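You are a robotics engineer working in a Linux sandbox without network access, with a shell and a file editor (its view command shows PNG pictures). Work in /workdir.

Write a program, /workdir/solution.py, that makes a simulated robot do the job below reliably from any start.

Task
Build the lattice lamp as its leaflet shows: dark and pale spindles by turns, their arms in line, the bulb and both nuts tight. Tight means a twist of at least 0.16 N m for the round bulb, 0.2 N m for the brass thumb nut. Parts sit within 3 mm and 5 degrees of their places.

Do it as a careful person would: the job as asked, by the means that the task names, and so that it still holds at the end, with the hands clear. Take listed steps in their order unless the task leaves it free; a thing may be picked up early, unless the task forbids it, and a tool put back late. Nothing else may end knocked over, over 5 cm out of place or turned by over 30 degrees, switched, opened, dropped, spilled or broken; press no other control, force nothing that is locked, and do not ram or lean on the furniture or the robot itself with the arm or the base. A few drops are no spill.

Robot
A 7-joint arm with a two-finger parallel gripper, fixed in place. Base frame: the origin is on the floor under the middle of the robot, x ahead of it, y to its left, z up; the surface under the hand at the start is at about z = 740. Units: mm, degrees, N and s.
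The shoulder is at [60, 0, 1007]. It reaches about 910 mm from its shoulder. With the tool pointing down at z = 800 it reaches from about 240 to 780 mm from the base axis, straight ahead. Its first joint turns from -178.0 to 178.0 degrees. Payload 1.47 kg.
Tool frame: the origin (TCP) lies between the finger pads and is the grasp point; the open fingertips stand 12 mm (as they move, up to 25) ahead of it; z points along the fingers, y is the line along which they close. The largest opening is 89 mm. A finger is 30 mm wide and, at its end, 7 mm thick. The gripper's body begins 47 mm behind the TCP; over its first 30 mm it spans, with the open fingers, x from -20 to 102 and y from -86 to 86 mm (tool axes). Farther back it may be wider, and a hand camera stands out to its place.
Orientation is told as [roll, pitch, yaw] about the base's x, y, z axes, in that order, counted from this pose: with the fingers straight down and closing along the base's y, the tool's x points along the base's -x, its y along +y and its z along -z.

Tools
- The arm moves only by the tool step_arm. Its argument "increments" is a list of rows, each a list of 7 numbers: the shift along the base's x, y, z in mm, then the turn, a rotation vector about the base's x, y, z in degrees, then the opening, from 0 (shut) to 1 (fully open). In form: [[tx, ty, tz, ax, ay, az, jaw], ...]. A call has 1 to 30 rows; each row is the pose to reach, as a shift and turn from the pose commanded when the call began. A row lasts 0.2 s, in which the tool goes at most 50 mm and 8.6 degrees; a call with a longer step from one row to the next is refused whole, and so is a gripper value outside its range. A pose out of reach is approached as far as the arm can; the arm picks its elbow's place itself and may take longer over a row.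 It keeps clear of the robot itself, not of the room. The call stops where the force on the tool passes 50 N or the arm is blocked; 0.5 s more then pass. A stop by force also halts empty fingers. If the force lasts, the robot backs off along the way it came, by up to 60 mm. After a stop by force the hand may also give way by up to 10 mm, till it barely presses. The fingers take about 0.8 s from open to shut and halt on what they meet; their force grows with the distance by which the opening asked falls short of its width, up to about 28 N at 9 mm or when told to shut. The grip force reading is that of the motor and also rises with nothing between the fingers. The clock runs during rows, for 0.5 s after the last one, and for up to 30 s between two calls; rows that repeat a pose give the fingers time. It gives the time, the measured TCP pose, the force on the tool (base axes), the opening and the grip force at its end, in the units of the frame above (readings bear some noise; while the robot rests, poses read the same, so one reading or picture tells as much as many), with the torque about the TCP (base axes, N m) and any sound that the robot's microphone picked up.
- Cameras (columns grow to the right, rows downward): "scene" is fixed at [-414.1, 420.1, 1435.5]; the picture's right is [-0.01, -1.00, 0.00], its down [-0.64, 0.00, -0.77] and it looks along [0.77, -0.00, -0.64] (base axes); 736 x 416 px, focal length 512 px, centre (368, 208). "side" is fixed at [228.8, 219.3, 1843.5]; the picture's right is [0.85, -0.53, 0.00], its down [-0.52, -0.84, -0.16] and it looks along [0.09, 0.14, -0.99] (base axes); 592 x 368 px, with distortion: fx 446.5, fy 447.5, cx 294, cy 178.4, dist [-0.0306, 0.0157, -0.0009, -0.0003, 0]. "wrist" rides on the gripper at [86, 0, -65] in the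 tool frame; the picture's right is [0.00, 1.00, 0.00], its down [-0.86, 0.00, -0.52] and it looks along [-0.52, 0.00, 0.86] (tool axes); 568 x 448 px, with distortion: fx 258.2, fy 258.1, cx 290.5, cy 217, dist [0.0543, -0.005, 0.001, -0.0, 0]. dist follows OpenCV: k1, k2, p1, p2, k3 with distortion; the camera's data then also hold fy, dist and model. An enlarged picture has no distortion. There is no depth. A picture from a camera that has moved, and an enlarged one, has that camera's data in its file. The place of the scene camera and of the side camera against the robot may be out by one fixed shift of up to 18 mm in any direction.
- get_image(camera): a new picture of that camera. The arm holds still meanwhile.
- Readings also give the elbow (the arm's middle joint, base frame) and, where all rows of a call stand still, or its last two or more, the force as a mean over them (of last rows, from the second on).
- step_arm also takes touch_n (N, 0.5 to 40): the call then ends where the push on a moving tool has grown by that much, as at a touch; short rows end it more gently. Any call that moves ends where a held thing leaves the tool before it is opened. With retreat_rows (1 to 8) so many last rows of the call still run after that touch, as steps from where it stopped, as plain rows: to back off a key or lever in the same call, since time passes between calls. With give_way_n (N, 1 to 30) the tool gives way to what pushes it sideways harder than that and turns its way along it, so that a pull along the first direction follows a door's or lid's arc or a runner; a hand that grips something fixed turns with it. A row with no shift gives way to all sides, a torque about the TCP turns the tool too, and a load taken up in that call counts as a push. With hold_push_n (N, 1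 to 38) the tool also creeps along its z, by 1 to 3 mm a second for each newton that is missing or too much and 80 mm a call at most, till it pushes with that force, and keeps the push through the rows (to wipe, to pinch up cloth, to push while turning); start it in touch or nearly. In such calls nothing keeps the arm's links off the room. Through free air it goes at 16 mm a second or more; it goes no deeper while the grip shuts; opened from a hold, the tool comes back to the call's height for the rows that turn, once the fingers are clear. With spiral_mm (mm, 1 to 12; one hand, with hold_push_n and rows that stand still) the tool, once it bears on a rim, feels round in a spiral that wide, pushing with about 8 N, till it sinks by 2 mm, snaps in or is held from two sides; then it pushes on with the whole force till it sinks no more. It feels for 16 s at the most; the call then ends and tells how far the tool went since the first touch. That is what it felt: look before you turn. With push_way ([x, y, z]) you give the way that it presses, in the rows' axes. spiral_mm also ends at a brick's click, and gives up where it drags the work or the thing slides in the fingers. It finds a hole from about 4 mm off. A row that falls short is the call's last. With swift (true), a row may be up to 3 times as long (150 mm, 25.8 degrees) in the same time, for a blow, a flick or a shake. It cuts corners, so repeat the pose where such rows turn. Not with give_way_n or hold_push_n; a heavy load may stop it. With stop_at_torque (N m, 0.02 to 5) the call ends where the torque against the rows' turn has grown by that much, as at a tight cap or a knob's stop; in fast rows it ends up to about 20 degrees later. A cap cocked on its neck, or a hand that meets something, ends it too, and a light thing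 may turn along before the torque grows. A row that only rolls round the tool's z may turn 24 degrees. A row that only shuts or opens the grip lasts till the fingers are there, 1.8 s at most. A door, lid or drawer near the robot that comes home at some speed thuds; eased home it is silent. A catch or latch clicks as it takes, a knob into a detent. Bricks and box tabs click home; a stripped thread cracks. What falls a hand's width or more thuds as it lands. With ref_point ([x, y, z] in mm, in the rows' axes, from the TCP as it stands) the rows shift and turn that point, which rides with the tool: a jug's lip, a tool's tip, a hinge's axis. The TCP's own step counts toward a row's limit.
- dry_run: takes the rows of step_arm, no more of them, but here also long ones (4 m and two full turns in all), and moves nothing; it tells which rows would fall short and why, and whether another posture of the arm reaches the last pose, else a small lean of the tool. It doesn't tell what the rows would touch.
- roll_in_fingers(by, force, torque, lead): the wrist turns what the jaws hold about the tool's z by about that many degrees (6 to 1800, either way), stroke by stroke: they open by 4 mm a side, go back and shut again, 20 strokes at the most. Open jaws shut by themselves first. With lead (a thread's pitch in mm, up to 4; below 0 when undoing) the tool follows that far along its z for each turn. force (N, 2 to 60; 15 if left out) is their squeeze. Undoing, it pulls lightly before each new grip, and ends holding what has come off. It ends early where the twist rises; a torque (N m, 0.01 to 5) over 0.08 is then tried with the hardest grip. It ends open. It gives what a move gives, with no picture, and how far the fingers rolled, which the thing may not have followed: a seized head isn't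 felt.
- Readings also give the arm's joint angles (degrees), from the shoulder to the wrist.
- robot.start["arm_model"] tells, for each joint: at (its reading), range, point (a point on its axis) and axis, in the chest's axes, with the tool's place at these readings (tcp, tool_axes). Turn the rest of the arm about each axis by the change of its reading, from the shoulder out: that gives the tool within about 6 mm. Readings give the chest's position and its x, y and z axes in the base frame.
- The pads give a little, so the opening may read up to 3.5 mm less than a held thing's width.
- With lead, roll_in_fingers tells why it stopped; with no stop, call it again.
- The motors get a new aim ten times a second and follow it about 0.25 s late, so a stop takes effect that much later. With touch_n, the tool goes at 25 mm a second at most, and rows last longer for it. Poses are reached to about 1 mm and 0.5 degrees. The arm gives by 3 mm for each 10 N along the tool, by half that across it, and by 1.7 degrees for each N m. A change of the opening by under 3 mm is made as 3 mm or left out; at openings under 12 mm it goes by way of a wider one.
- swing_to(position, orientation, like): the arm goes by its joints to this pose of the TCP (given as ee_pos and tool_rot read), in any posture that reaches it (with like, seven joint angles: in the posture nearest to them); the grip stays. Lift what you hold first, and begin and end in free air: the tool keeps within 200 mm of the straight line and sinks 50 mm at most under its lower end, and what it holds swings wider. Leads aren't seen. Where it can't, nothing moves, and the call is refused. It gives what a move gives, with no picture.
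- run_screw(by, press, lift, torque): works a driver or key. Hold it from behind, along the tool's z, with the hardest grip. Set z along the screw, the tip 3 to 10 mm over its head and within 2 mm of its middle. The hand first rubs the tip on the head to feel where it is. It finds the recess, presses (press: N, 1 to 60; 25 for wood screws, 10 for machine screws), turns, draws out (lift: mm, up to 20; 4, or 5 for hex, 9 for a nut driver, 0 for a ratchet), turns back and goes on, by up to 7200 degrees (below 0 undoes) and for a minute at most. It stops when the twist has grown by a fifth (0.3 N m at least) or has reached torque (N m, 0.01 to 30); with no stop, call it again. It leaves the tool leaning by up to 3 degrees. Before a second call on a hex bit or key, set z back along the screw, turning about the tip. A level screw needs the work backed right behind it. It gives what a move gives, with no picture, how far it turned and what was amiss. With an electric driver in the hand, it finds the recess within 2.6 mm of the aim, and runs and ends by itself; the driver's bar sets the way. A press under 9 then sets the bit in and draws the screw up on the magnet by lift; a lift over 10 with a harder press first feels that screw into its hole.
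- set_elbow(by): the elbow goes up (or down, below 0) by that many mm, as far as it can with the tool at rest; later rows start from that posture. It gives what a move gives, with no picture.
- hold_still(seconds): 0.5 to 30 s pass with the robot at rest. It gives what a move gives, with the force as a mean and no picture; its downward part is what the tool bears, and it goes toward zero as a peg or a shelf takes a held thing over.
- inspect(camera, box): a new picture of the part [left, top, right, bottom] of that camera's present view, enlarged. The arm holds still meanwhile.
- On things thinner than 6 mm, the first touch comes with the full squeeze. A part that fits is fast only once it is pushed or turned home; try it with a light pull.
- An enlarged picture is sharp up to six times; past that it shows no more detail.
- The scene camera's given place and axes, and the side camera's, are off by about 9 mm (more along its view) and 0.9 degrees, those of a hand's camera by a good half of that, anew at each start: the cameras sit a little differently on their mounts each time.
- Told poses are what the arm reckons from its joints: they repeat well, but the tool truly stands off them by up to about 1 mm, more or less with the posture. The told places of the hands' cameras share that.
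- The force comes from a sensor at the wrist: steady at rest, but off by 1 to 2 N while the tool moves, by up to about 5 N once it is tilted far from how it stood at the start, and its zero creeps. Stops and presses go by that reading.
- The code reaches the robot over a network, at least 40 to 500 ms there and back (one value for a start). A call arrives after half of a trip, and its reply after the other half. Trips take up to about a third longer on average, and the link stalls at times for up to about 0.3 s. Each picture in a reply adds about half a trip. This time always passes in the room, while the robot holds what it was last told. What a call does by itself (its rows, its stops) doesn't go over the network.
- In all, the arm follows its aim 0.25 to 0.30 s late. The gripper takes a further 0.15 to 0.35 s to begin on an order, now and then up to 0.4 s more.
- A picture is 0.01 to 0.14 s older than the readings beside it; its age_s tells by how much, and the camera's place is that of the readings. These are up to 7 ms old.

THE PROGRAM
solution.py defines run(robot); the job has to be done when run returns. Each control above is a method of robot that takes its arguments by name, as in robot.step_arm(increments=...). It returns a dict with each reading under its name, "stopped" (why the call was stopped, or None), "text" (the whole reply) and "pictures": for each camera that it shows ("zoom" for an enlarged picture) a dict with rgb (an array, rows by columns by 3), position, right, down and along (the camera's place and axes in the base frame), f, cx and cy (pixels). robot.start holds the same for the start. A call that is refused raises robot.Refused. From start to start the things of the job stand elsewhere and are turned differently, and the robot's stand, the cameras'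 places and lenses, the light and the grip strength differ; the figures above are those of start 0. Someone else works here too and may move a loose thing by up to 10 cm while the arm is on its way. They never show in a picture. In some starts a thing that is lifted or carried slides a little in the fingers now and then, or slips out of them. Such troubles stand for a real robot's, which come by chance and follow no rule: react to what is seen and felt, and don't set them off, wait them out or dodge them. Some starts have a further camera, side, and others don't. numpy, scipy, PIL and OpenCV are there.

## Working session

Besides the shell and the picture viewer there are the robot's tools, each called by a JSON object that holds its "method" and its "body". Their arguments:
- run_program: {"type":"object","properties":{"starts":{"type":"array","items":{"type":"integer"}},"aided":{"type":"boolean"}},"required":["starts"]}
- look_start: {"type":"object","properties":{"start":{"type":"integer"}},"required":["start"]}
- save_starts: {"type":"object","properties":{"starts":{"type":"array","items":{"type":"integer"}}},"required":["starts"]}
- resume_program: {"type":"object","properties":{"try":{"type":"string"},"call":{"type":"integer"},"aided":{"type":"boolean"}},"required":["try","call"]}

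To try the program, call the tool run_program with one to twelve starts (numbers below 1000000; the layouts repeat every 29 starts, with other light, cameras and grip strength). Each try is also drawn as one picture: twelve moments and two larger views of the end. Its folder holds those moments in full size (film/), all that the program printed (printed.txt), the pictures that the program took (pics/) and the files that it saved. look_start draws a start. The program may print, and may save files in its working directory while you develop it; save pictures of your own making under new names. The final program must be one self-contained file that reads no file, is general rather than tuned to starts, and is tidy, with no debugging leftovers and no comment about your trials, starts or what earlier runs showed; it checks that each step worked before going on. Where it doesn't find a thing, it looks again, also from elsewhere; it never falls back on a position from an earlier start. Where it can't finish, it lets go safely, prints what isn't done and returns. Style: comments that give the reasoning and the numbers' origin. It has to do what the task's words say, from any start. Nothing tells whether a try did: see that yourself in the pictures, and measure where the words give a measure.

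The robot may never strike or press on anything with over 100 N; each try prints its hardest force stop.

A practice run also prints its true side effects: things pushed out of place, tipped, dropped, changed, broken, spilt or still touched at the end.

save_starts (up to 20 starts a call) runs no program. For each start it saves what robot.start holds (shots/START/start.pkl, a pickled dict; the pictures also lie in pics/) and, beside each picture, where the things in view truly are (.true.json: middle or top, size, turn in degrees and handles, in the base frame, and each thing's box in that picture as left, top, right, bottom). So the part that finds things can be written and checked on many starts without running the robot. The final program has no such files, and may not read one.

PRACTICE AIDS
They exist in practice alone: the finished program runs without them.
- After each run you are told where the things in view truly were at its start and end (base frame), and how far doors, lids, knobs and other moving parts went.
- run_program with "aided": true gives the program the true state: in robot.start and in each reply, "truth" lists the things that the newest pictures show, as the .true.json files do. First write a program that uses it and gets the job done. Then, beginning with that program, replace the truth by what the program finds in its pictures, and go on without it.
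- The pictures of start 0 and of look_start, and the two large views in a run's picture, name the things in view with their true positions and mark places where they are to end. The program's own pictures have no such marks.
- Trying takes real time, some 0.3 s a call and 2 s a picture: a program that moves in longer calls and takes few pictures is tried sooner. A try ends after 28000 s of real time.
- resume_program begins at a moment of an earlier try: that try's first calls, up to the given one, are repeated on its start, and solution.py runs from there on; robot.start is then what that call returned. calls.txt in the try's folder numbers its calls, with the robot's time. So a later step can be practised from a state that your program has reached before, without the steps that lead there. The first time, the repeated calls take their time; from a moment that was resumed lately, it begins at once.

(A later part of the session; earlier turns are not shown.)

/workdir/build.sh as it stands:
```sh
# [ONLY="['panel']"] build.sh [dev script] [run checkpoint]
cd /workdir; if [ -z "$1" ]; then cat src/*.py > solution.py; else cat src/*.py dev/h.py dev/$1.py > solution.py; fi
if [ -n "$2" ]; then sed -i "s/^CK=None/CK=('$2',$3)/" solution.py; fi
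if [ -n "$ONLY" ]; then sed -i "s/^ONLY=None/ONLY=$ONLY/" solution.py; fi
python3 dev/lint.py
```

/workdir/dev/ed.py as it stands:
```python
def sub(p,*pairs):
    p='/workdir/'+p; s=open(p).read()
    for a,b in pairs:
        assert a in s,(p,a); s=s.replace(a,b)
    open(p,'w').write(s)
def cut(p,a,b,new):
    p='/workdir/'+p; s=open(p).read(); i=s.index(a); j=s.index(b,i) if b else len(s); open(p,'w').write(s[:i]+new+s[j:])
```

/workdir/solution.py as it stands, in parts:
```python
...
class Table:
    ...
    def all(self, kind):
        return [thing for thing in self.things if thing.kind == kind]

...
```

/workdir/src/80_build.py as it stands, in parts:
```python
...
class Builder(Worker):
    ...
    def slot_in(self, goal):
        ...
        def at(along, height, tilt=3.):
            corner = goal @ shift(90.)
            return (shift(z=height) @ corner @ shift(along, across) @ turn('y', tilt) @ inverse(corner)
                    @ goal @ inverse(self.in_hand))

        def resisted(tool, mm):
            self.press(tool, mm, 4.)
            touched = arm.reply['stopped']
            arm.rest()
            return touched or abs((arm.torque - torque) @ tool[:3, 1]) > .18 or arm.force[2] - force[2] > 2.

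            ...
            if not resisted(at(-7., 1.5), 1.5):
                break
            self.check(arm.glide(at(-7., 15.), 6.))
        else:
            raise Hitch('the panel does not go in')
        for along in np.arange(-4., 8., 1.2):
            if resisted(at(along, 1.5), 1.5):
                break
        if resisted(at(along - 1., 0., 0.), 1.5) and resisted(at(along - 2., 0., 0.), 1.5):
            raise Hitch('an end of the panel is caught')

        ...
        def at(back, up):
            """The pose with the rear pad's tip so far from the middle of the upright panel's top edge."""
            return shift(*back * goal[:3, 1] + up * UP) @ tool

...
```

```bash
cd /workdir && python3 - <<'E'
exec(open('dev/ed.py').read())
sub('src/80_build.py',("""        if resisted(at(along - 1., 0., 0.), 1.5) and resisted(at(along - 2., 0., 0.), 1.5):
""","""        # The arm gives by up to 3 mm before the stop is felt, so it eases back by that while the other end comes down.
        if all(resisted(at(along - back, 0., 0.), 1.5) for back in (1., 2., 3., 4.)):
"""))
E
bash build.sh && cp solution.py clean_1800.py && cp -r src src_bak_1800 && diff clean_1635.py solution.py; free -m
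```

```text
2228c2228,2229
<         if resisted(at(along - 1., 0., 0.), 1.5) and resisted(at(along - 2., 0., 0.), 1.5):
---
>         # The arm gives by up to 3 mm before the stop is felt, so it eases back by that while the other end comes down.
>         if all(resisted(at(along - back, 0., 0.), 1.5) for back in (1., 2., 3., 4.)):
               total        used        free      shared  buff/cache   available
Mem:            3984         414        3274          13         546        3570
Swap:              0           0           0
```

```bash
cd /workdir && ls runs/045_start102 runs/045_start102/film; ls runs/*.png 2>/dev/null | tail -3; df -h /workdir | tail -1
```

```text
runs/045_start102:
calls.txt
film
film.png
pics
printed.txt
solution.py

runs/045_start102/film:
00_0s.png
01_46s.png
02_94s.png
03_166s.png
04_330s.png
05_511s.png
06_786s.png
07_1028s.png
08_1268s.png
09_1503s.png
10_1898s.png
11_2225s.png
/dev/vda        252G   15G   67G  18% /
```

{"method": "run_program", "body": {"starts": [112,113,114,115,116]}}

```text
start 112: the program ran to its end; ended at 3261 s after 1523 calls; force stops 0; side effects: none; picture: runs/046_start112/film.png
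truly, at the start (base frame, mm): weighted lamp plinth middle [543.0, 191.0, 845.0], turned -44.0 degrees; dark spindle middle [301.0, 597.0, 780.0], turned -163.0 degrees; dark spindle middle [370.0, 484.0, 791.0], turned -40.0 degrees; dark spindle middle [457.0, 545.0, 780.0], turned 161.0 degrees; dark spindle middle [477.0, 491.0, 780.0], turned 125.0 degrees; dark spindle middle [525.0, 464.0, 780.0], turned -58.0 degrees; pale spindle middle [637.0, -11.0, 780.0], turned -74.0 degrees; pale spindle middle [716.0, 6.0, 791.0], turned -45.0 degrees; pale spindle middle [750.0, -28.0, 791.0], turned -45.0 degrees; pale spindle middle [783.0, -62.0, 791.0], turned -45.0 degrees; pale spindle middle [891.0, -75.0, 780.0], turned -61.0 degrees; bored post middle [424.0, 314.0, 771.0], turned 160.0 degrees; bored post middle [558.0, 415.0, 771.0], turned 37.0 degrees; bored post middle [238.0, 275.0, 771.0], turned -38.0 degrees; bored post middle [216.0, 433.0, 771.0], turned -113.0 degrees; middle rail middle [335.0, 114.0, 750.0], turned -54.0 degrees
truly, at the end (base frame, mm): weighted lamp plinth middle [543.0, 191.0, 845.0], turned -44.0 degrees; dark spindle middle [539.0, 136.0, 895.0], turned 137.0 degrees; dark spindle middle [462.0, 211.0, 813.0], turned 136.0 degrees; dark spindle middle [488.0, 186.0, 895.0], turned 135.0 degrees; dark spindle middle [565.0, 111.0, 813.0], turned 135.0 degrees; dark spindle middle [514.0, 161.0, 813.0], turned -41.0 degrees; pale spindle middle [462.0, 211.0, 895.0], turned -45.0 degrees; pale spindle middle [540.0, 136.0, 813.0], turned 136.0 degrees; pale spindle middle [488.0, 186.0, 813.0], turned 136.0 degrees; pale spindle middle [565.0, 111.0, 895.0], turned -46.0 degrees; pale spindle middle [514.0, 161.0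, 895.0], turned -45.0 degrees; bored post middle [587.0, 89.0, 895.0], turned 173.0 degrees; bored post middle [439.0, 232.0, 895.0], turned 26.0 degrees; bored post middle [588.0, 89.0, 813.0], turned 32.0 degrees; bored post middle [439.0, 233.0, 813.0], turned -137.0 degrees; middle rail middle [513.0, 161.0, 854.0], turned -44.0 degrees
upper spindle 1: the part is not seen to sit right
upper spindle 5: the part is not seen to sit right
upper spindle 5: the part is not seen to sit right
top rail: a part under it does not sit right
upper spindle 1: the part was laid in the open and is looked for anew
the lamp is built

start 113: the program ran to its end; ended at 3354 s after 1743 calls; force stops 0; side effects: none; picture: runs/046_start113/film.png
truly, at the start (base frame, mm): weighted lamp plinth middle [512.0, -83.0, 845.0], turned -173.0 degrees; dark spindle middle [596.0, 323.0, 780.0], turned 26.0 degrees; dark spindle middle [659.0, 192.0, 780.0], turned 126.0 degrees; dark spindle middle [565.0, 150.0, 791.0], turned -90.0 degrees; dark spindle middle [654.0, 135.0, 780.0], turned 168.0 degrees; dark spindle middle [565.0, 54.0, 791.0], turned -90.0 degrees; pale spindle middle [460.0, -366.0, 791.0], turned -86.0 degrees; pale spindle middle [385.0, -372.0, 780.0], turned -20.0 degrees; pale spindle middle [467.0, -462.0, 791.0], turned -86.0 degrees; pale spindle middle [470.0, -510.0, 791.0], turned -86.0 degrees; pale spindle middle [436.0, -625.0, 780.0], turned -11.0 degrees; bored post middle [473.0, 298.0, 751.0], turned -79.0 degrees; bored post middle [666.0, 242.0, 771.0], turned 146.0 degrees; bored post middle [490.0, 155.0, 751.0], turned -83.0 degrees; bored post middle [523.0, 312.0, 771.0], turned 169.0 degrees; middle rail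 middle [275.0, 147.0, 750.0], turned 85.0 degrees
truly, at the end (base frame, mm): weighted lamp plinth middle [512.0, -83.0, 845.0], turned -173.0 degrees; dark spindle middle [471.0, -45.0, 895.0], turned 6.0 degrees; dark spindle middle [507.0, -41.0, 813.0], turned 6.0 degrees; dark spindle middle [578.0, -32.0, 813.0], turned 7.0 degrees; dark spindle middle [542.0, -36.0, 895.0], turned -173.0 degrees; dark spindle middle [435.0, -49.0, 813.0], turned -173.0 degrees; pale spindle middle [578.0, -32.0, 895.0], turned -173.0 degrees; pale spindle middle [542.0, -36.0, 813.0], turned -173.0 degrees; pale spindle middle [435.0, -49.0, 895.0], turned -173.0 degrees; pale spindle middle [471.0, -45.0, 813.0], turned -173.0 degrees; pale spindle middle [507.0, -40.0, 895.0], turned 7.0 degrees; bored post middle [405.0, -52.0, 895.0], turned 49.0 degrees; bored post middle [609.0, -28.0, 813.0], turned 103.0 degrees; bored post middle [609.0, -29.0, 895.0], turned 72.0 degrees; bored post middle [404.0, -53.0, 813.0], turned 67.0 degrees; middle rail middle [507.0, -41.0, 854.0], turned -173.0 degrees
middle rail: the part is not where it was
upper left post: the part is not seen to sit right
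upper spindle 2: the part slipped out
panel: the part slipped out
panel: no such part is to be seen
panel: no such part is to be seen
panel: no such part is to be seen
not done: panel

start 114: the program ran to its end; ended at 1961 s after 876 calls; force stops 0; side effects: none; picture: runs/046_start114/film.png
truly, at the start (base frame, mm): weighted lamp plinth middle [528.0, 267.0, 845.0], turned 45.0 degrees; dark spindle middle [310.0, 622.0, 780.0], turned -22.0 degrees; dark spindle middle [401.0, 593.0, 780.0], turned -75.0 degrees; dark spindle middle [443.0, 544.0, 780.0], turned -22.0 degrees; dark spindle middle [444.0, 433.0, 791.0], turned -46.0 degrees; dark spindle middle [477.0, 399.0, 791.0], turned -46.0 degrees; pale spindle middle [650.0, 52.0, 791.0], turned -42.0 degrees; pale spindle middle [685.0, 20.0, 791.0], turned -42.0 degrees; pale spindle middle [721.0, -13.0, 791.0], turned -42.0 degrees; pale spindle middle [756.0, -45.0, 791.0], turned -42.0 degrees; pale spindle middle [791.0, -77.0, 791.0], turned -42.0 degrees; bored post middle [368.0, 283.0, 771.0], turned -84.0 degrees; bored post middle [504.0, 490.0, 771.0], turned -82.0 degrees; bored post middle [215.0, 542.0, 751.0], turned -130.0 degrees; bored post middle [294.0, 247.0, 771.0], turned -66.0 degrees; middle rail middle [167.0, 363.0, 750.0], turned -7.0 degrees
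truly, at the end (base frame, mm): weighted lamp plinth middle [528.0, 267.0, 845.0], turned 45.0 degrees; dark spindle middle [584.0, 262.0, 895.0], turned 45.0 degrees; dark spindle middle [507.0, 186.0, 813.0], turned 45.0 degrees; dark spindle middle [558.0, 237.0, 813.0], turned 45.0 degrees; dark spindle middle [609.0, 288.0, 813.0], turned 45.0 degrees; dark spindle middle [533.0, 212.0, 895.0], turned -135.0 degrees; pale spindle middle [583.0, 263.0, 813.0], turned -135.0 degrees; pale spindle middle [507.0, 186.0, 895.0], turned 45.0 degrees; pale spindle middle [533.0, 212.0, 813.0], turned 45.0 degrees; pale spindle middle [609.0, 288.0, 895.0], turned 45.0 degrees; pale spindle middle [558.0, 237.0, 895.0], turned 45.0 degrees; bored post middle [485.0, 165.0, 813.0], turned -120.0 degrees; bored post middle [485.0, 164.0, 895.0], turned -82.0 degrees; bored post middle [631.0, 310.0, 895.0], turned 180.0 degrees; bored post middle [631.0, 310.0, 813.0], turned -36.0 degrees; middle rail middle [558.0, 237.0, 854.0], turned -135.0 degrees
lower spindle 4: the part is not seen to sit right
the lamp is built

start 115: the program ran to its end; ended at 2145 s after 946 calls; force stops 0; side effects: none; picture: runs/046_start115/film.png
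truly, at the start (base frame, mm): weighted lamp plinth middle [541.0, 275.0, 845.0], turned -45.0 degrees; dark spindle middle [310.0, 675.0, 780.0], turned -14.0 degrees; dark spindle middle [388.0, 688.0, 780.0], turned 157.0 degrees; dark spindle middle [395.0, 526.0, 791.0], turned -43.0 degrees; dark spindle middle [462.0, 576.0, 780.0], turned 79.0 degrees; dark spindle middle [523.0, 507.0, 780.0], turned -36.0 degrees; pale spindle middle [661.0, 114.0, 791.0], turned -44.0 degrees; pale spindle middle [696.0, 81.0, 791.0], turned -44.0 degrees; pale spindle middle [731.0, 48.0, 791.0], turned -44.0 degrees; pale spindle middle [766.0, 15.0, 791.0], turned -44.0 degrees; pale spindle middle [833.0, -127.0, 780.0], turned 41.0 degrees; bored post middle [429.0, 614.0, 771.0], turned 84.0 degrees; bored post middle [606.0, 391.0, 771.0], turned -75.0 degrees; bored post middle [243.0, 588.0, 771.0], turned -51.0 degrees; bored post middle [185.0, 566.0, 771.0], turned -33.0 degrees; middle rail middle [375.0, 276.0, 750.0], turned 130.0 degrees
truly, at the end (base frame, mm): weighted lamp plinth middle [541.0, 275.0, 845.0], turned -45.0 degrees; dark spindle middle [536.0, 220.0, 895.0], turned -45.0 degrees; dark spindle middle [485.0, 271.0, 895.0], turned 135.0 degrees; dark spindle middle [562.0, 194.0, 813.0], turned 135.0 degrees; dark spindle middle [511.0, 245.0, 813.0], turned 135.0 degrees; dark spindle middle [461.0, 296.0, 813.0], turned 135.0 degrees; pale spindle middle [536.0, 220.0, 813.0], turned 134.0 degrees; pale spindle middle [561.0, 194.0, 895.0], turned -46.0 degrees; pale spindle middle [486.0, 271.0, 813.0], turned 134.0 degrees; pale spindle middle [460.0, 297.0, 895.0], turned 135.0 degrees; pale spindle middle [511.0, 245.0, 895.0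], turned -46.0 degrees; bored post middle [583.0, 172.0, 895.0], turned 83.0 degrees; bored post middle [439.0, 318.0, 895.0], turned -76.0 degrees; bored post middle [439.0, 319.0, 813.0], turned -81.0 degrees; bored post middle [583.0, 172.0, 813.0], turned -108.0 degrees; middle rail middle [511.0, 245.0, 854.0], turned 135.0 degrees
the lamp is built

start 116: the program ran to its end; ended at 1957 s after 886 calls; force stops 0; side effects: none; picture: runs/046_start116/film.png
truly, at the start (base frame, mm): weighted lamp plinth middle [444.0, 391.0, 845.0], turned -49.0 degrees; dark spindle middle [317.0, 771.0, 780.0], turned 69.0 degrees; dark spindle middle [260.0, 681.0, 791.0], turned -45.0 degrees; dark spindle middle [363.0, 713.0, 780.0], turned -96.0 degrees; dark spindle middle [327.0, 613.0, 791.0], turned -45.0 degrees; dark spindle middle [398.0, 639.0, 780.0], turned 14.0 degrees; pale spindle middle [576.0, 216.0, 791.0], turned -45.0 degrees; pale spindle middle [610.0, 182.0, 791.0], turned -45.0 degrees; pale spindle middle [666.0, 206.0, 780.0], turned -49.0 degrees; pale spindle middle [592.0, 100.0, 780.0], turned 141.0 degrees; pale spindle middle [711.0, 81.0, 791.0], turned -45.0 degrees; bored post middle [144.0, 359.0, 771.0], turned -154.0 degrees; bored post middle [129.0, 692.0, 751.0], turned -34.0 degrees; bored post middle [441.0, 607.0, 771.0], turned 114.0 degrees; bored post middle [220.0, 797.0, 771.0], turned 28.0 degrees; middle rail middle [102.0, 536.0, 750.0], turned 136.0 degrees
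truly, at the end (base frame, mm): weighted lamp plinth middle [444.0, 391.0, 845.0], turned -49.0 degrees; dark spindle middle [435.0, 336.0, 895.0], turned -49.0 degrees; dark spindle middle [459.0, 309.0, 813.0], turned 131.0 degrees; dark spindle middle [389.0, 391.0, 895.0], turned -49.0 degrees; dark spindle middle [365.0, 418.0, 813.0], turned -49.0 degrees; dark spindle middle [412.0, 363.0, 813.0], turned -49.0 degrees; pale spindle middle [436.0, 336.0, 813.0], turned 131.0 degrees; pale spindle middle [459.0, 309.0, 895.0], turned -49.0 degrees; pale spindle middle [412.0, 363.0, 895.0], turned -49.0 degrees; pale spindle middle [365.0, 418.0, 895.0], turned 131.0 degrees; pale spindle middle [389.0, 390.0, 813.0], turned 131.0 degrees; bored post middle [345.0, 441.0, 813.0], turned 177.0 degrees; bored post middle [479.0, 285.0, 895.0], turned 97.0 degrees; bored post middle [479.0, 285.0, 813.0], turned 155.0 degrees; bored post middle [345.0, 441.0, 895.0], turned 69.0 degrees; middle rail middle [412.0, 363.0, 854.0], turned 131.0 degrees
top rail: the part is not where it was
the lamp is built
```

```bash
cd /workdir; tail -5 runs/046_start113/calls.txt | cut -c1-200; cat dev/pm.py; ls runs/046_start113/pics | tail -5; ls runs/046_start113/film
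```

```text
1738 3346.2 s step_arm
1739 3347.3 s set_elbow
1740 3348.4 s hold_still
1741 3348.5 s inspect
1742 3353.5 s step_arm
# pictures of a clean run by call number
def picmap(run):
    R=f'/workdir/runs/{run}/'
    files=sorted((f for f in glob.glob(R+'pics/*.png') if not os.path.basename(f).startswith('000')),key=lambda f:int(os.path.basename(f).split('_')[0]))
    calls=[int(l.split()[0]) for l in open(R+'calls.txt') if l.split()[-1] in('inspect','get_image')]
    assert len(files)==len(calls),(len(files),len(calls))
    return dict(zip(calls,files))
def picof(M,n,s=.75): return cv2.resize((255*(np.array(Image.open(M[n]))[...,:3]/255.)**.7).astype('uint8'),None,fx=s,fy=s,interpolation=cv2.INTER_AREA)
import os
990_zoom.png
993_zoom.json
993_zoom.png
998_wrist.json
998_wrist.png
00_0s.png
01_52s.png
02_136s.png
03_290s.png
04_454s.png
05_697s.png
06_1121s.png
07_1407s.png
08_1808s.png
09_2221s.png
10_2734s.png
11_3354s.png
```

View /workdir/runs/046_start113/film.png

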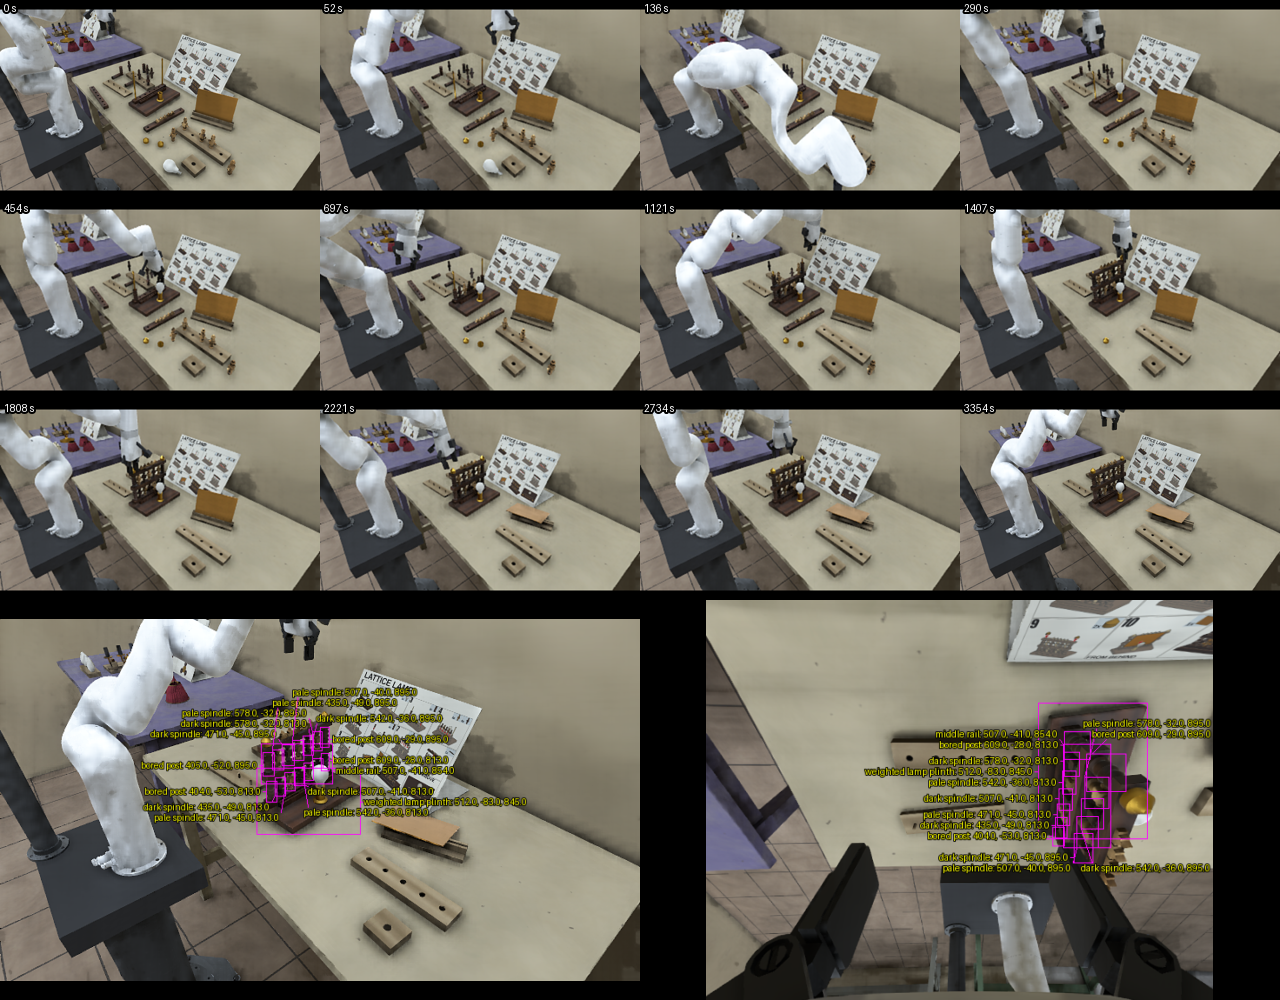

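```bash
cd /workdir && cat src/10_shapes.py src/20_models.py
```

```text
"""Build the lattice lamp: bulb, two rows of posts and spindles with their rails, two nuts and the panel.

Every thing is found by fitting its shape to the hand camera's pictures.  Each part is looked at before it is
taken, in the hand, and in its place; it goes into its hole by feel.  After any hitch the surroundings are
looked at anew, what has fallen or moved is searched for, and the work goes on from the first step undone.
"""
import collections
import contextlib
import functools
import itertools

import numpy as np
import cv2
from scipy import ndimage
from scipy.spatial import ConvexHull
from scipy.spatial.transform import Rotation

# ---------------------------------------------------------------------------
# Geometry.  Lengths are mm, angles degrees, forces N.  A pose is a 4x4 matrix.
# ---------------------------------------------------------------------------
UP = np.array([0., 0., 1.])


def unit(v):
    v = np.asarray(v, float)
    return v / np.maximum(np.linalg.norm(v, axis=-1, keepdims=True), 1e-9)


def wrap(angle):
    return (angle + 180.) % 360. - 180.


def bearing(v):
    return np.degrees(np.arctan2(v[1], v[0]))


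def angle_between(a, b):
    return np.degrees(np.arccos(np.clip(np.dot(unit(a), unit(b)), -1., 1.)))


def shift(x=0., y=0., z=0.):
    T = np.eye(4)
    T[:3, 3] = x, y, z
    return T


def turn(axis, angle):
    """Pose turned about the 'x', 'y' or 'z' axis."""
    i, j = {'x': (1, 2), 'y': (2, 0), 'z': (0, 1)}[axis]
    T = np.eye(4)
    T[i, i] = T[j, j] = np.cos(np.radians(angle))
    T[j, i] = np.sin(np.radians(angle))
    T[i, j] = -T[j, i]
    return T


def twist(v):
    """Pose from a shift and a rotation vector in radians."""
    T = shift(*v[:3])
    T[:3, :3] = cv2.Rodrigues(np.array(v[3:], float))[0]
    return T


def untwist(T):
    return np.r_[T[:3, 3], Rotation.from_matrix(T[:3, :3]).as_rotvec()]


def inverse(T):
    out = np.eye(4)
    out[:3, :3] = T[:3, :3].T
    out[:3, 3] = -T[:3, :3].T @ T[:3, 3]
    return out


def apply(T, points):
    return np.asarray(points, float) @ T[:3, :3].T + T[:3, 3]


def spaced(lo, hi, step):
    """Middles of equal pieces of lo..hi, none longer than step."""
    n = max(1, int(np.ceil((hi - lo) / step)))
    return lo + (np.arange(n) + .5) * (hi - lo) / n


def circle(radius, z, step):
    a = spaced(0., 2 * np.pi, min(step / radius, .6))
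    c, s = np.cos(a), np.sin(a)
    return np.c_[radius * c, radius * s, np.full_like(a, z)], np.c_[-s, c, 0 * a]


def thinned(P, step):
    """One of the points from each cube of this size."""
    return P[np.unique(np.round(P / step), axis=0, return_index=True)[1]]


class Box:
    """A block; the spans are given in the frame 'at'."""

    def __init__(self, x, y, z, at=np.eye(4), colour=None):
        spans = np.array([x, y, z], float)
        self.half = (spans[:, 1] - spans[:, 0]) / 2
        self.at = at @ shift(*spans.mean(axis=1))
        self.colour = colour

    def distance(self, P):
        q = np.abs(P) - self.half
        return np.linalg.norm(np.maximum(q, 0.), axis=-1) + np.minimum(q.max(axis=-1), 0.)

    def edges(self, eye, step):
        """Points and directions of the edges that border a face turned to the eye."""
        points, ways = [np.zeros((0, 3))], [np.zeros((0, 3))]
        for k in range(3):
            i, j = (k + 1) % 3, (k + 2) % 3
            along = spaced(-self.half[k], self.half[k], step)
            for si, sj in ((1, 1), (1, -1), (-1, 1), (-1, -1)):
                if si * eye[i] > self.half[i] or sj * eye[j] > self.half[j]:
                    P = np.zeros((len(along), 3))
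                    P[:, k], P[:, i], P[:, j] = along, si * self.half[i], sj * self.half[j]
                    points.append(P)
                    ways.append(np.tile(np.eye(3)[k], (len(P), 1)))
        return np.vstack(points), np.vstack(ways)

    def skin(self, step):
        ticks = [np.linspace(-h, h, int(np.ceil(2 * h / step)) + 1) for h in self.half]
        P = np.stack(np.meshgrid(*ticks), -1).reshape(-1, 3)
        return P[self.distance(P) > -1e-6]


class Lathe:
    """A turned shape about z; the profile lists (radius, z) with z rising."""

    def __init__(self, profile, at=np.eye(4), colour=None):
        r, z = np.array(profile, float).T
        middle = (z[0] + z[-1]) / 2
        self.r, self.z = np.r_[0., r, 0.], np.r_[z[0], z, z[-1]] - middle
        self.half = np.array([r.max(), r.max(), self.z[-1]])
        self.at = at @ shift(z=middle)
        self.colour = colour
        self.normal = unit(np.c_[np.diff(self.z), -np.diff(self.r)])

    def distance(self, P):
        radial = np.hypot(P[..., 0], P[..., 1]) - np.interp(P[..., 2], self.z[1:-1], self.r[1:-1])
        return np.maximum(radial, np.abs(P[..., 2]) - self.half[2])

    def edges(self, eye, step):
        """Creases, and the outline where the surface turns away from the eye."""
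        points, ways = [np.zeros((0, 3))], [np.zeros((0, 3))]
        for i in range(1, len(self.r) - 1):
            P, way = circle(self.r[i], self.z[i], step)
            outward = (P[:, :2] * (eye[:2] - P[:, :2])).sum(axis=1) / self.r[i]
            before, after = (n[0] * outward + n[1] * (eye[2] - self.z[i]) > 0 for n in self.normal[i - 1:i + 1])
            crease = self.normal[i - 1] @ self.normal[i] < .75      # bends by over 41 degrees
            keep = (before | after) if crease else (before != after)
            points.append(P[keep])
            ways.append(way[keep])
            nr, nz = self.normal[i]
            cos = (self.r[i] + nz / max(nr, 1e-6) * (self.z[i] - eye[2])) / max(np.hypot(*eye[:2]), 1e-6)
            if nr > 1e-6 and abs(cos) < 1:
                for a in np.arctan2(eye[1], eye[0]) + np.arccos(cos) * np.array([1, -1]):
                    A, B = (np.array([self.r[k] * np.cos(a), self.r[k] * np.sin(a), self.z[k]]) for k in (i, i + 1))
                    part = spaced(0., 1., step / np.linalg.norm(B - A))
                    points.append(A + part[:, None] * (B - A))
                    ways.append(np.tile(unit(B - A), (len(part), 1)))
        return np.vstack(points), np.vstack(ways)

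    def skin(self, step):
        rings = []
        for i in range(len(self.r) - 1):
            length = np.hypot(self.r[i + 1] - self.r[i], self.z[i + 1] - self.z[i])
            for t in np.linspace(0, 1, int(np.ceil(length / step)) + 1)[1:]:
                radius = max(.1, self.r[i] + t * (self.r[i + 1] - self.r[i]))
                rings.append(circle(radius, self.z[i] + t * (self.z[i + 1] - self.z[i]), step)[0])
        return np.vstack(rings)


class Rim:
    """The mouth of a hole that opens toward z: an edge to see, no solid."""

    def __init__(self, radius, at):
        self.radius, self.at = radius, at

    def edges(self, eye, step):
        P, way = circle(self.radius, 0., step / 2)
        return (P, way) if eye[2] > .2 * np.linalg.norm(eye) else (P[:0], way[:0])


class Lines:
    """Straight edges that are always in sight, each given by its two ends."""

    def __init__(self, ends):
        self.ends = np.array(ends, float)
        self.centre, self.radius = self.ends.mean(axis=(0, 1)), 50.

    def edges(self, eye, step):
        parts = [spaced(0., 1., step / np.linalg.norm(b - a))[:, None] for a, b in self.ends]
        return (np.vstack([a + t * (b - a) for (a, b), t in zip(self.ends, parts)]),
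                np.vstack([0 * t + unit(b - a) for (a, b), t in zip(self.ends, parts)]))


class Shape:
    """Solids and rims in one frame."""

    def __init__(self, *pieces):
        self.pieces = pieces
        self.solids = [p for p in pieces if not isinstance(p, Rim)]
        self.skin = np.vstack([apply(s.at, s.skin(5.)) for s in self.solids])
        self.centre = (self.skin.min(axis=0) + self.skin.max(axis=0)) / 2
        self.radius = np.linalg.norm(self.skin - self.centre, axis=1).max()

    def distance(self, P):
        return np.min([s.distance(apply(inverse(s.at), P)) for s in self.solids], axis=0)

    def hides(self, eye, P):
        """Which of the points are hidden from the eye, both given in the shape's frame."""
        hidden = np.zeros(len(P), bool)
        for solid in self.solids:
            back = inverse(solid.at)
            start = apply(back, P)
            ray = unit(apply(back, eye) - start)
            ray[np.abs(ray) < 1e-9] = 1e-9
            ends = np.stack([(-solid.half - start) / ray, (solid.half - start) / ray])
            near = np.maximum(ends.min(axis=0).max(axis=1), 0.)
            far = np.minimum(ends.max(axis=0).min(axis=1), np.linalg.norm(eye - P, axis=1))
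            hit = np.flatnonzero(~hidden & (far > near + .3))
            if len(hit):
                t = near[hit, None] + (far - near)[hit, None] * spaced(0., 1., 1 / 3 if isinstance(solid, Box) else 1 / 24)
                depth = solid.distance(start[hit, None] + t[..., None] * ray[hit, None])
                hidden[hit] = depth.min(axis=1) < -.25
        return hidden

    def edges(self, eye, step):
        found = [(p.at, p.edges(apply(inverse(p.at), eye), step)) for p in self.pieces]
        P = np.vstack([apply(at, e[0]) for at, e in found])
        way = np.vstack([e[1] @ at[:3, :3].T for at, e in found])
        seen = ~self.hides(eye, P)
        return P[seen], way[seen]


# ---------------------------------------------------------------------------
# The kit and the hand, as measured in enlarged pictures.  A thing's origin is the middle of
# its foot, with z up as it stands and x along its length.
# ---------------------------------------------------------------------------
TABLE = 740.
ROW, PITCH, ROD_X, ROD_TOP = -42.5, 36., 103., 210.     # the lattice, in the plinth's frame
BAR_TOP, POST_LENGTH, TENON = 42., 62., 9.
SLOT_Y, SLOT_FLOOR, SLOT_TOP, STAND_FLOOR = -14.5, 24., 40.6, 12.
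SOCKET_Y, SOCKET_TOP, HOLDER_FLOOR, BULB_WAIST = 40., 72.5, 5.4, 56.6
RACK_HOLES, PEGS = (-96, -48, 0, 48, 96), (-87, -29, 29, 87)


def mirrored(half, middle):
    return [(r, middle - z) for r, z in half[::-1]] + [(r, middle + z) for r, z in half]


def block(length, width, low, high, colour, x=0., y=0.):
    return Box((x - length / 2, x + length / 2), (y - width / 2, y + width / 2), (low, high), colour=colour)


def spindle(colour):
    half = [(6.65, 7.6), (4.8, 11.2), (7.6, 16.35), (8.1, 19.25), (6.25, 22.6), (4.1, 26.3), (8.4, 27.8), (8.4, 31),
            (4.95, 31), (4.95, 38.2), (3.75, 40)]
    arm = [(3.75, 8.75), (3.3, 11.1), (4.9, 13.7), (4.9, 15), (2.9, 17.4)]
    return Shape(Lathe(mirrored(half, 40), colour=colour), block(17.5, 17.5, 32.4, 47.6, colour),
                 *[Lathe(arm, shift(z=40) @ turn('y', side), colour) for side in (90, -90)])


def rail(height, *more):
    return Shape(block(240, 28, 0, height, 'dark'), *[Rim(5.4, shift(x, 0, height)) for x in (ROD_X, -ROD_X)], *more)


SHAPES = {
    'plinth': Shape(
        block(269, 144.4, 0, 22, 'dark'), block(240, 28, 22, BAR_TOP, 'dark', y=ROW),
        *[block(196.4, 3.7, 22, SLOT_TOP, 'dark', y=SLOT_Y + side) for side in (5.1, -5.1)],
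        *[Rim(5.5, shift(k * PITCH, ROW, BAR_TOP)) for k in range(-2, 3)],
        *[Lathe([(3.8, BAR_TOP), (3.8, ROD_TOP - 2), (2.7, ROD_TOP)], shift(x, ROW), 'brass') for x in (ROD_X, -ROD_X)],
        Lathe([(19.9, 22), (19.9, 24), (12.9, 30), (12.9, SOCKET_TOP)], shift(0, SOCKET_Y), 'brass'),
        Rim(8.6, shift(0, SOCKET_Y, SOCKET_TOP))),
    'dark spindle': spindle('dark'),
    'pale spindle': spindle('pale'),
    'post': Shape(
        Lathe(mirrored([(11.95, 1), (11.25, 3.1), (9.5, 5.05), (10.55, 8.5), (11.6, 13), (10.3, 17.45), (9, 20.95),
                        (11.9, 24), (11.9, 31)], 31), colour='dark'),
        Rim(5.5, shift(z=62)), Rim(5.5, turn('x', 180))),
    'nut': Shape(Lathe([(11.6, 0), (13, 1.5), (13, 13.6), (3, 24.7)], colour='brass')),
    'middle rail': rail(20, *[Rim(6, shift(k * PITCH, 0, 20)) for k in range(-2, 3)]),
    'top rail': rail(16, *[block(length, 10.3, low, high, 'pale', x=24 * k) for k in range(-2, 3)
                           for length, low, high in ((22, 16, 22.6), (14, 22.6, 29), (5, 29, 35))]),
    'bulb': Shape(Lathe([(2.8, 0), (5.3, 2), (6.1, 4), (6.8, 4), (6.8, 19), (8.25, 19), (13.6, 33), (21.1, 45.2),
                         (22.8, BULB_WAIST), (18.9, 68.4), (8.3, 76.8)], colour='white')),
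    'panel': Shape(block(179.6, 3, 0, 149.5, 'amber')),
    'stand': Shape(block(200, 60, 0, STAND_FLOOR, 'beech'), *[block(200, 7, STAND_FLOOR, 34, 'beech', y=y) for y in (7, -7)]),
    'holder': Shape(block(70, 60, 0, 21, 'beech'), Rim(7.4, shift(z=21))),
    'rack': Shape(block(250, 60, 0, 20, 'beech'), *[Rim(5.5, shift(x, 0, 20)) for x in RACK_HOLES]),
    'pegs': Shape(block(230, 59, 0, 12, 'beech'), *[Lathe([(3, 12), (3, 30)], shift(x), 'beech') for x in PEGS]),
    'leaflet': Shape(Box((-210, 210), (0, 3), (0, 297), turn('x', -28), 'white')),
}
PARTS = {'top rail': 1, 'middle rail': 1, 'panel': 1, 'bulb': 1, 'nut': 2, 'post': 4, 'dark spindle': 5, 'pale spindle': 5}
KIT = {'leaflet': 1, 'rack': 2, 'pegs': 1, 'holder': 1, **PARTS}


def fingertip(opening):
    """How far the tips stand ahead of the TCP: they swing on 55 mm links."""
    return np.sqrt(55. ** 2 - (opening / 2 - 9.) ** 2) - 30.


def finger_boxes(opening, grown=0.):
    """Blade, its backing, its hinge and the slanting outer link of both fingers."""
    face, tip = opening / 2, fingertip(opening)
    sizes = [(16, 0, 7, 0, 41), (9, 7, 14, 9, 41), (15, 4, 19, 39, 72), (9, 19, 28, 46, 75),
             (9, 28, 39, 53, 85), (9, 39, 44, 57 + opening / 9, 90), (9, 44, 56 - opening / 8, 58 + opening / 4, 90)]
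    return [Box((-x - grown, x + grown), sorted((side * (face + inner - grown / 2), side * (face + outer + grown))),
                (tip - back - grown, tip - front + grown))
            for x, inner, outer, front, back in sizes for side in (1, -1)]


def finger_outline(opening):
    """The straight stretches of the fingers' outline, as (x, out from the pad, back from the tip)."""
    ends = [((17.15, 6.65, 3), (17.15, 6.65, 11)), ((15.3, 2.5, .85), (15.3, 6.5, .85)),
            ((-13.95, 0, 5), (-13.95, 0, 35)), ((-11, 0, 1), (11, 0, 1)), ((7.5, 10.5, 10.35), (7.5, 13, 10.35))]
    return Lines([[(x, side * (opening / 2 + y), fingertip(opening) - z) for x, y, z in pair]
                  for pair in ends for side in (1, -1)])


HAND_BODY = [
    Box((-25, 31), (-52, 52), (-84, -47)), Box((-32, 35), (-51, 51), (-120, -84)),
    Box((-38, 38), (-54, 50), (-185, -120)), Box((-58, -30), (-18, 18), (-121, -81)),
    Box((-14, 14), (-15, 15), (-33, -5), shift(86, 0, -65) @ turn('y', -31)),       # the camera
    Box((-75, -10), (-7, 7), (-30, -14), shift(86, 0, -65) @ turn('y', -31)),       # its stalk
]


@functools.lru_cache(None)
def finger_screen(opening):
    """What of the hand may hide things from its camera."""
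    return Shape(*finger_boxes(opening, 1.2), HAND_BODY[0])
```

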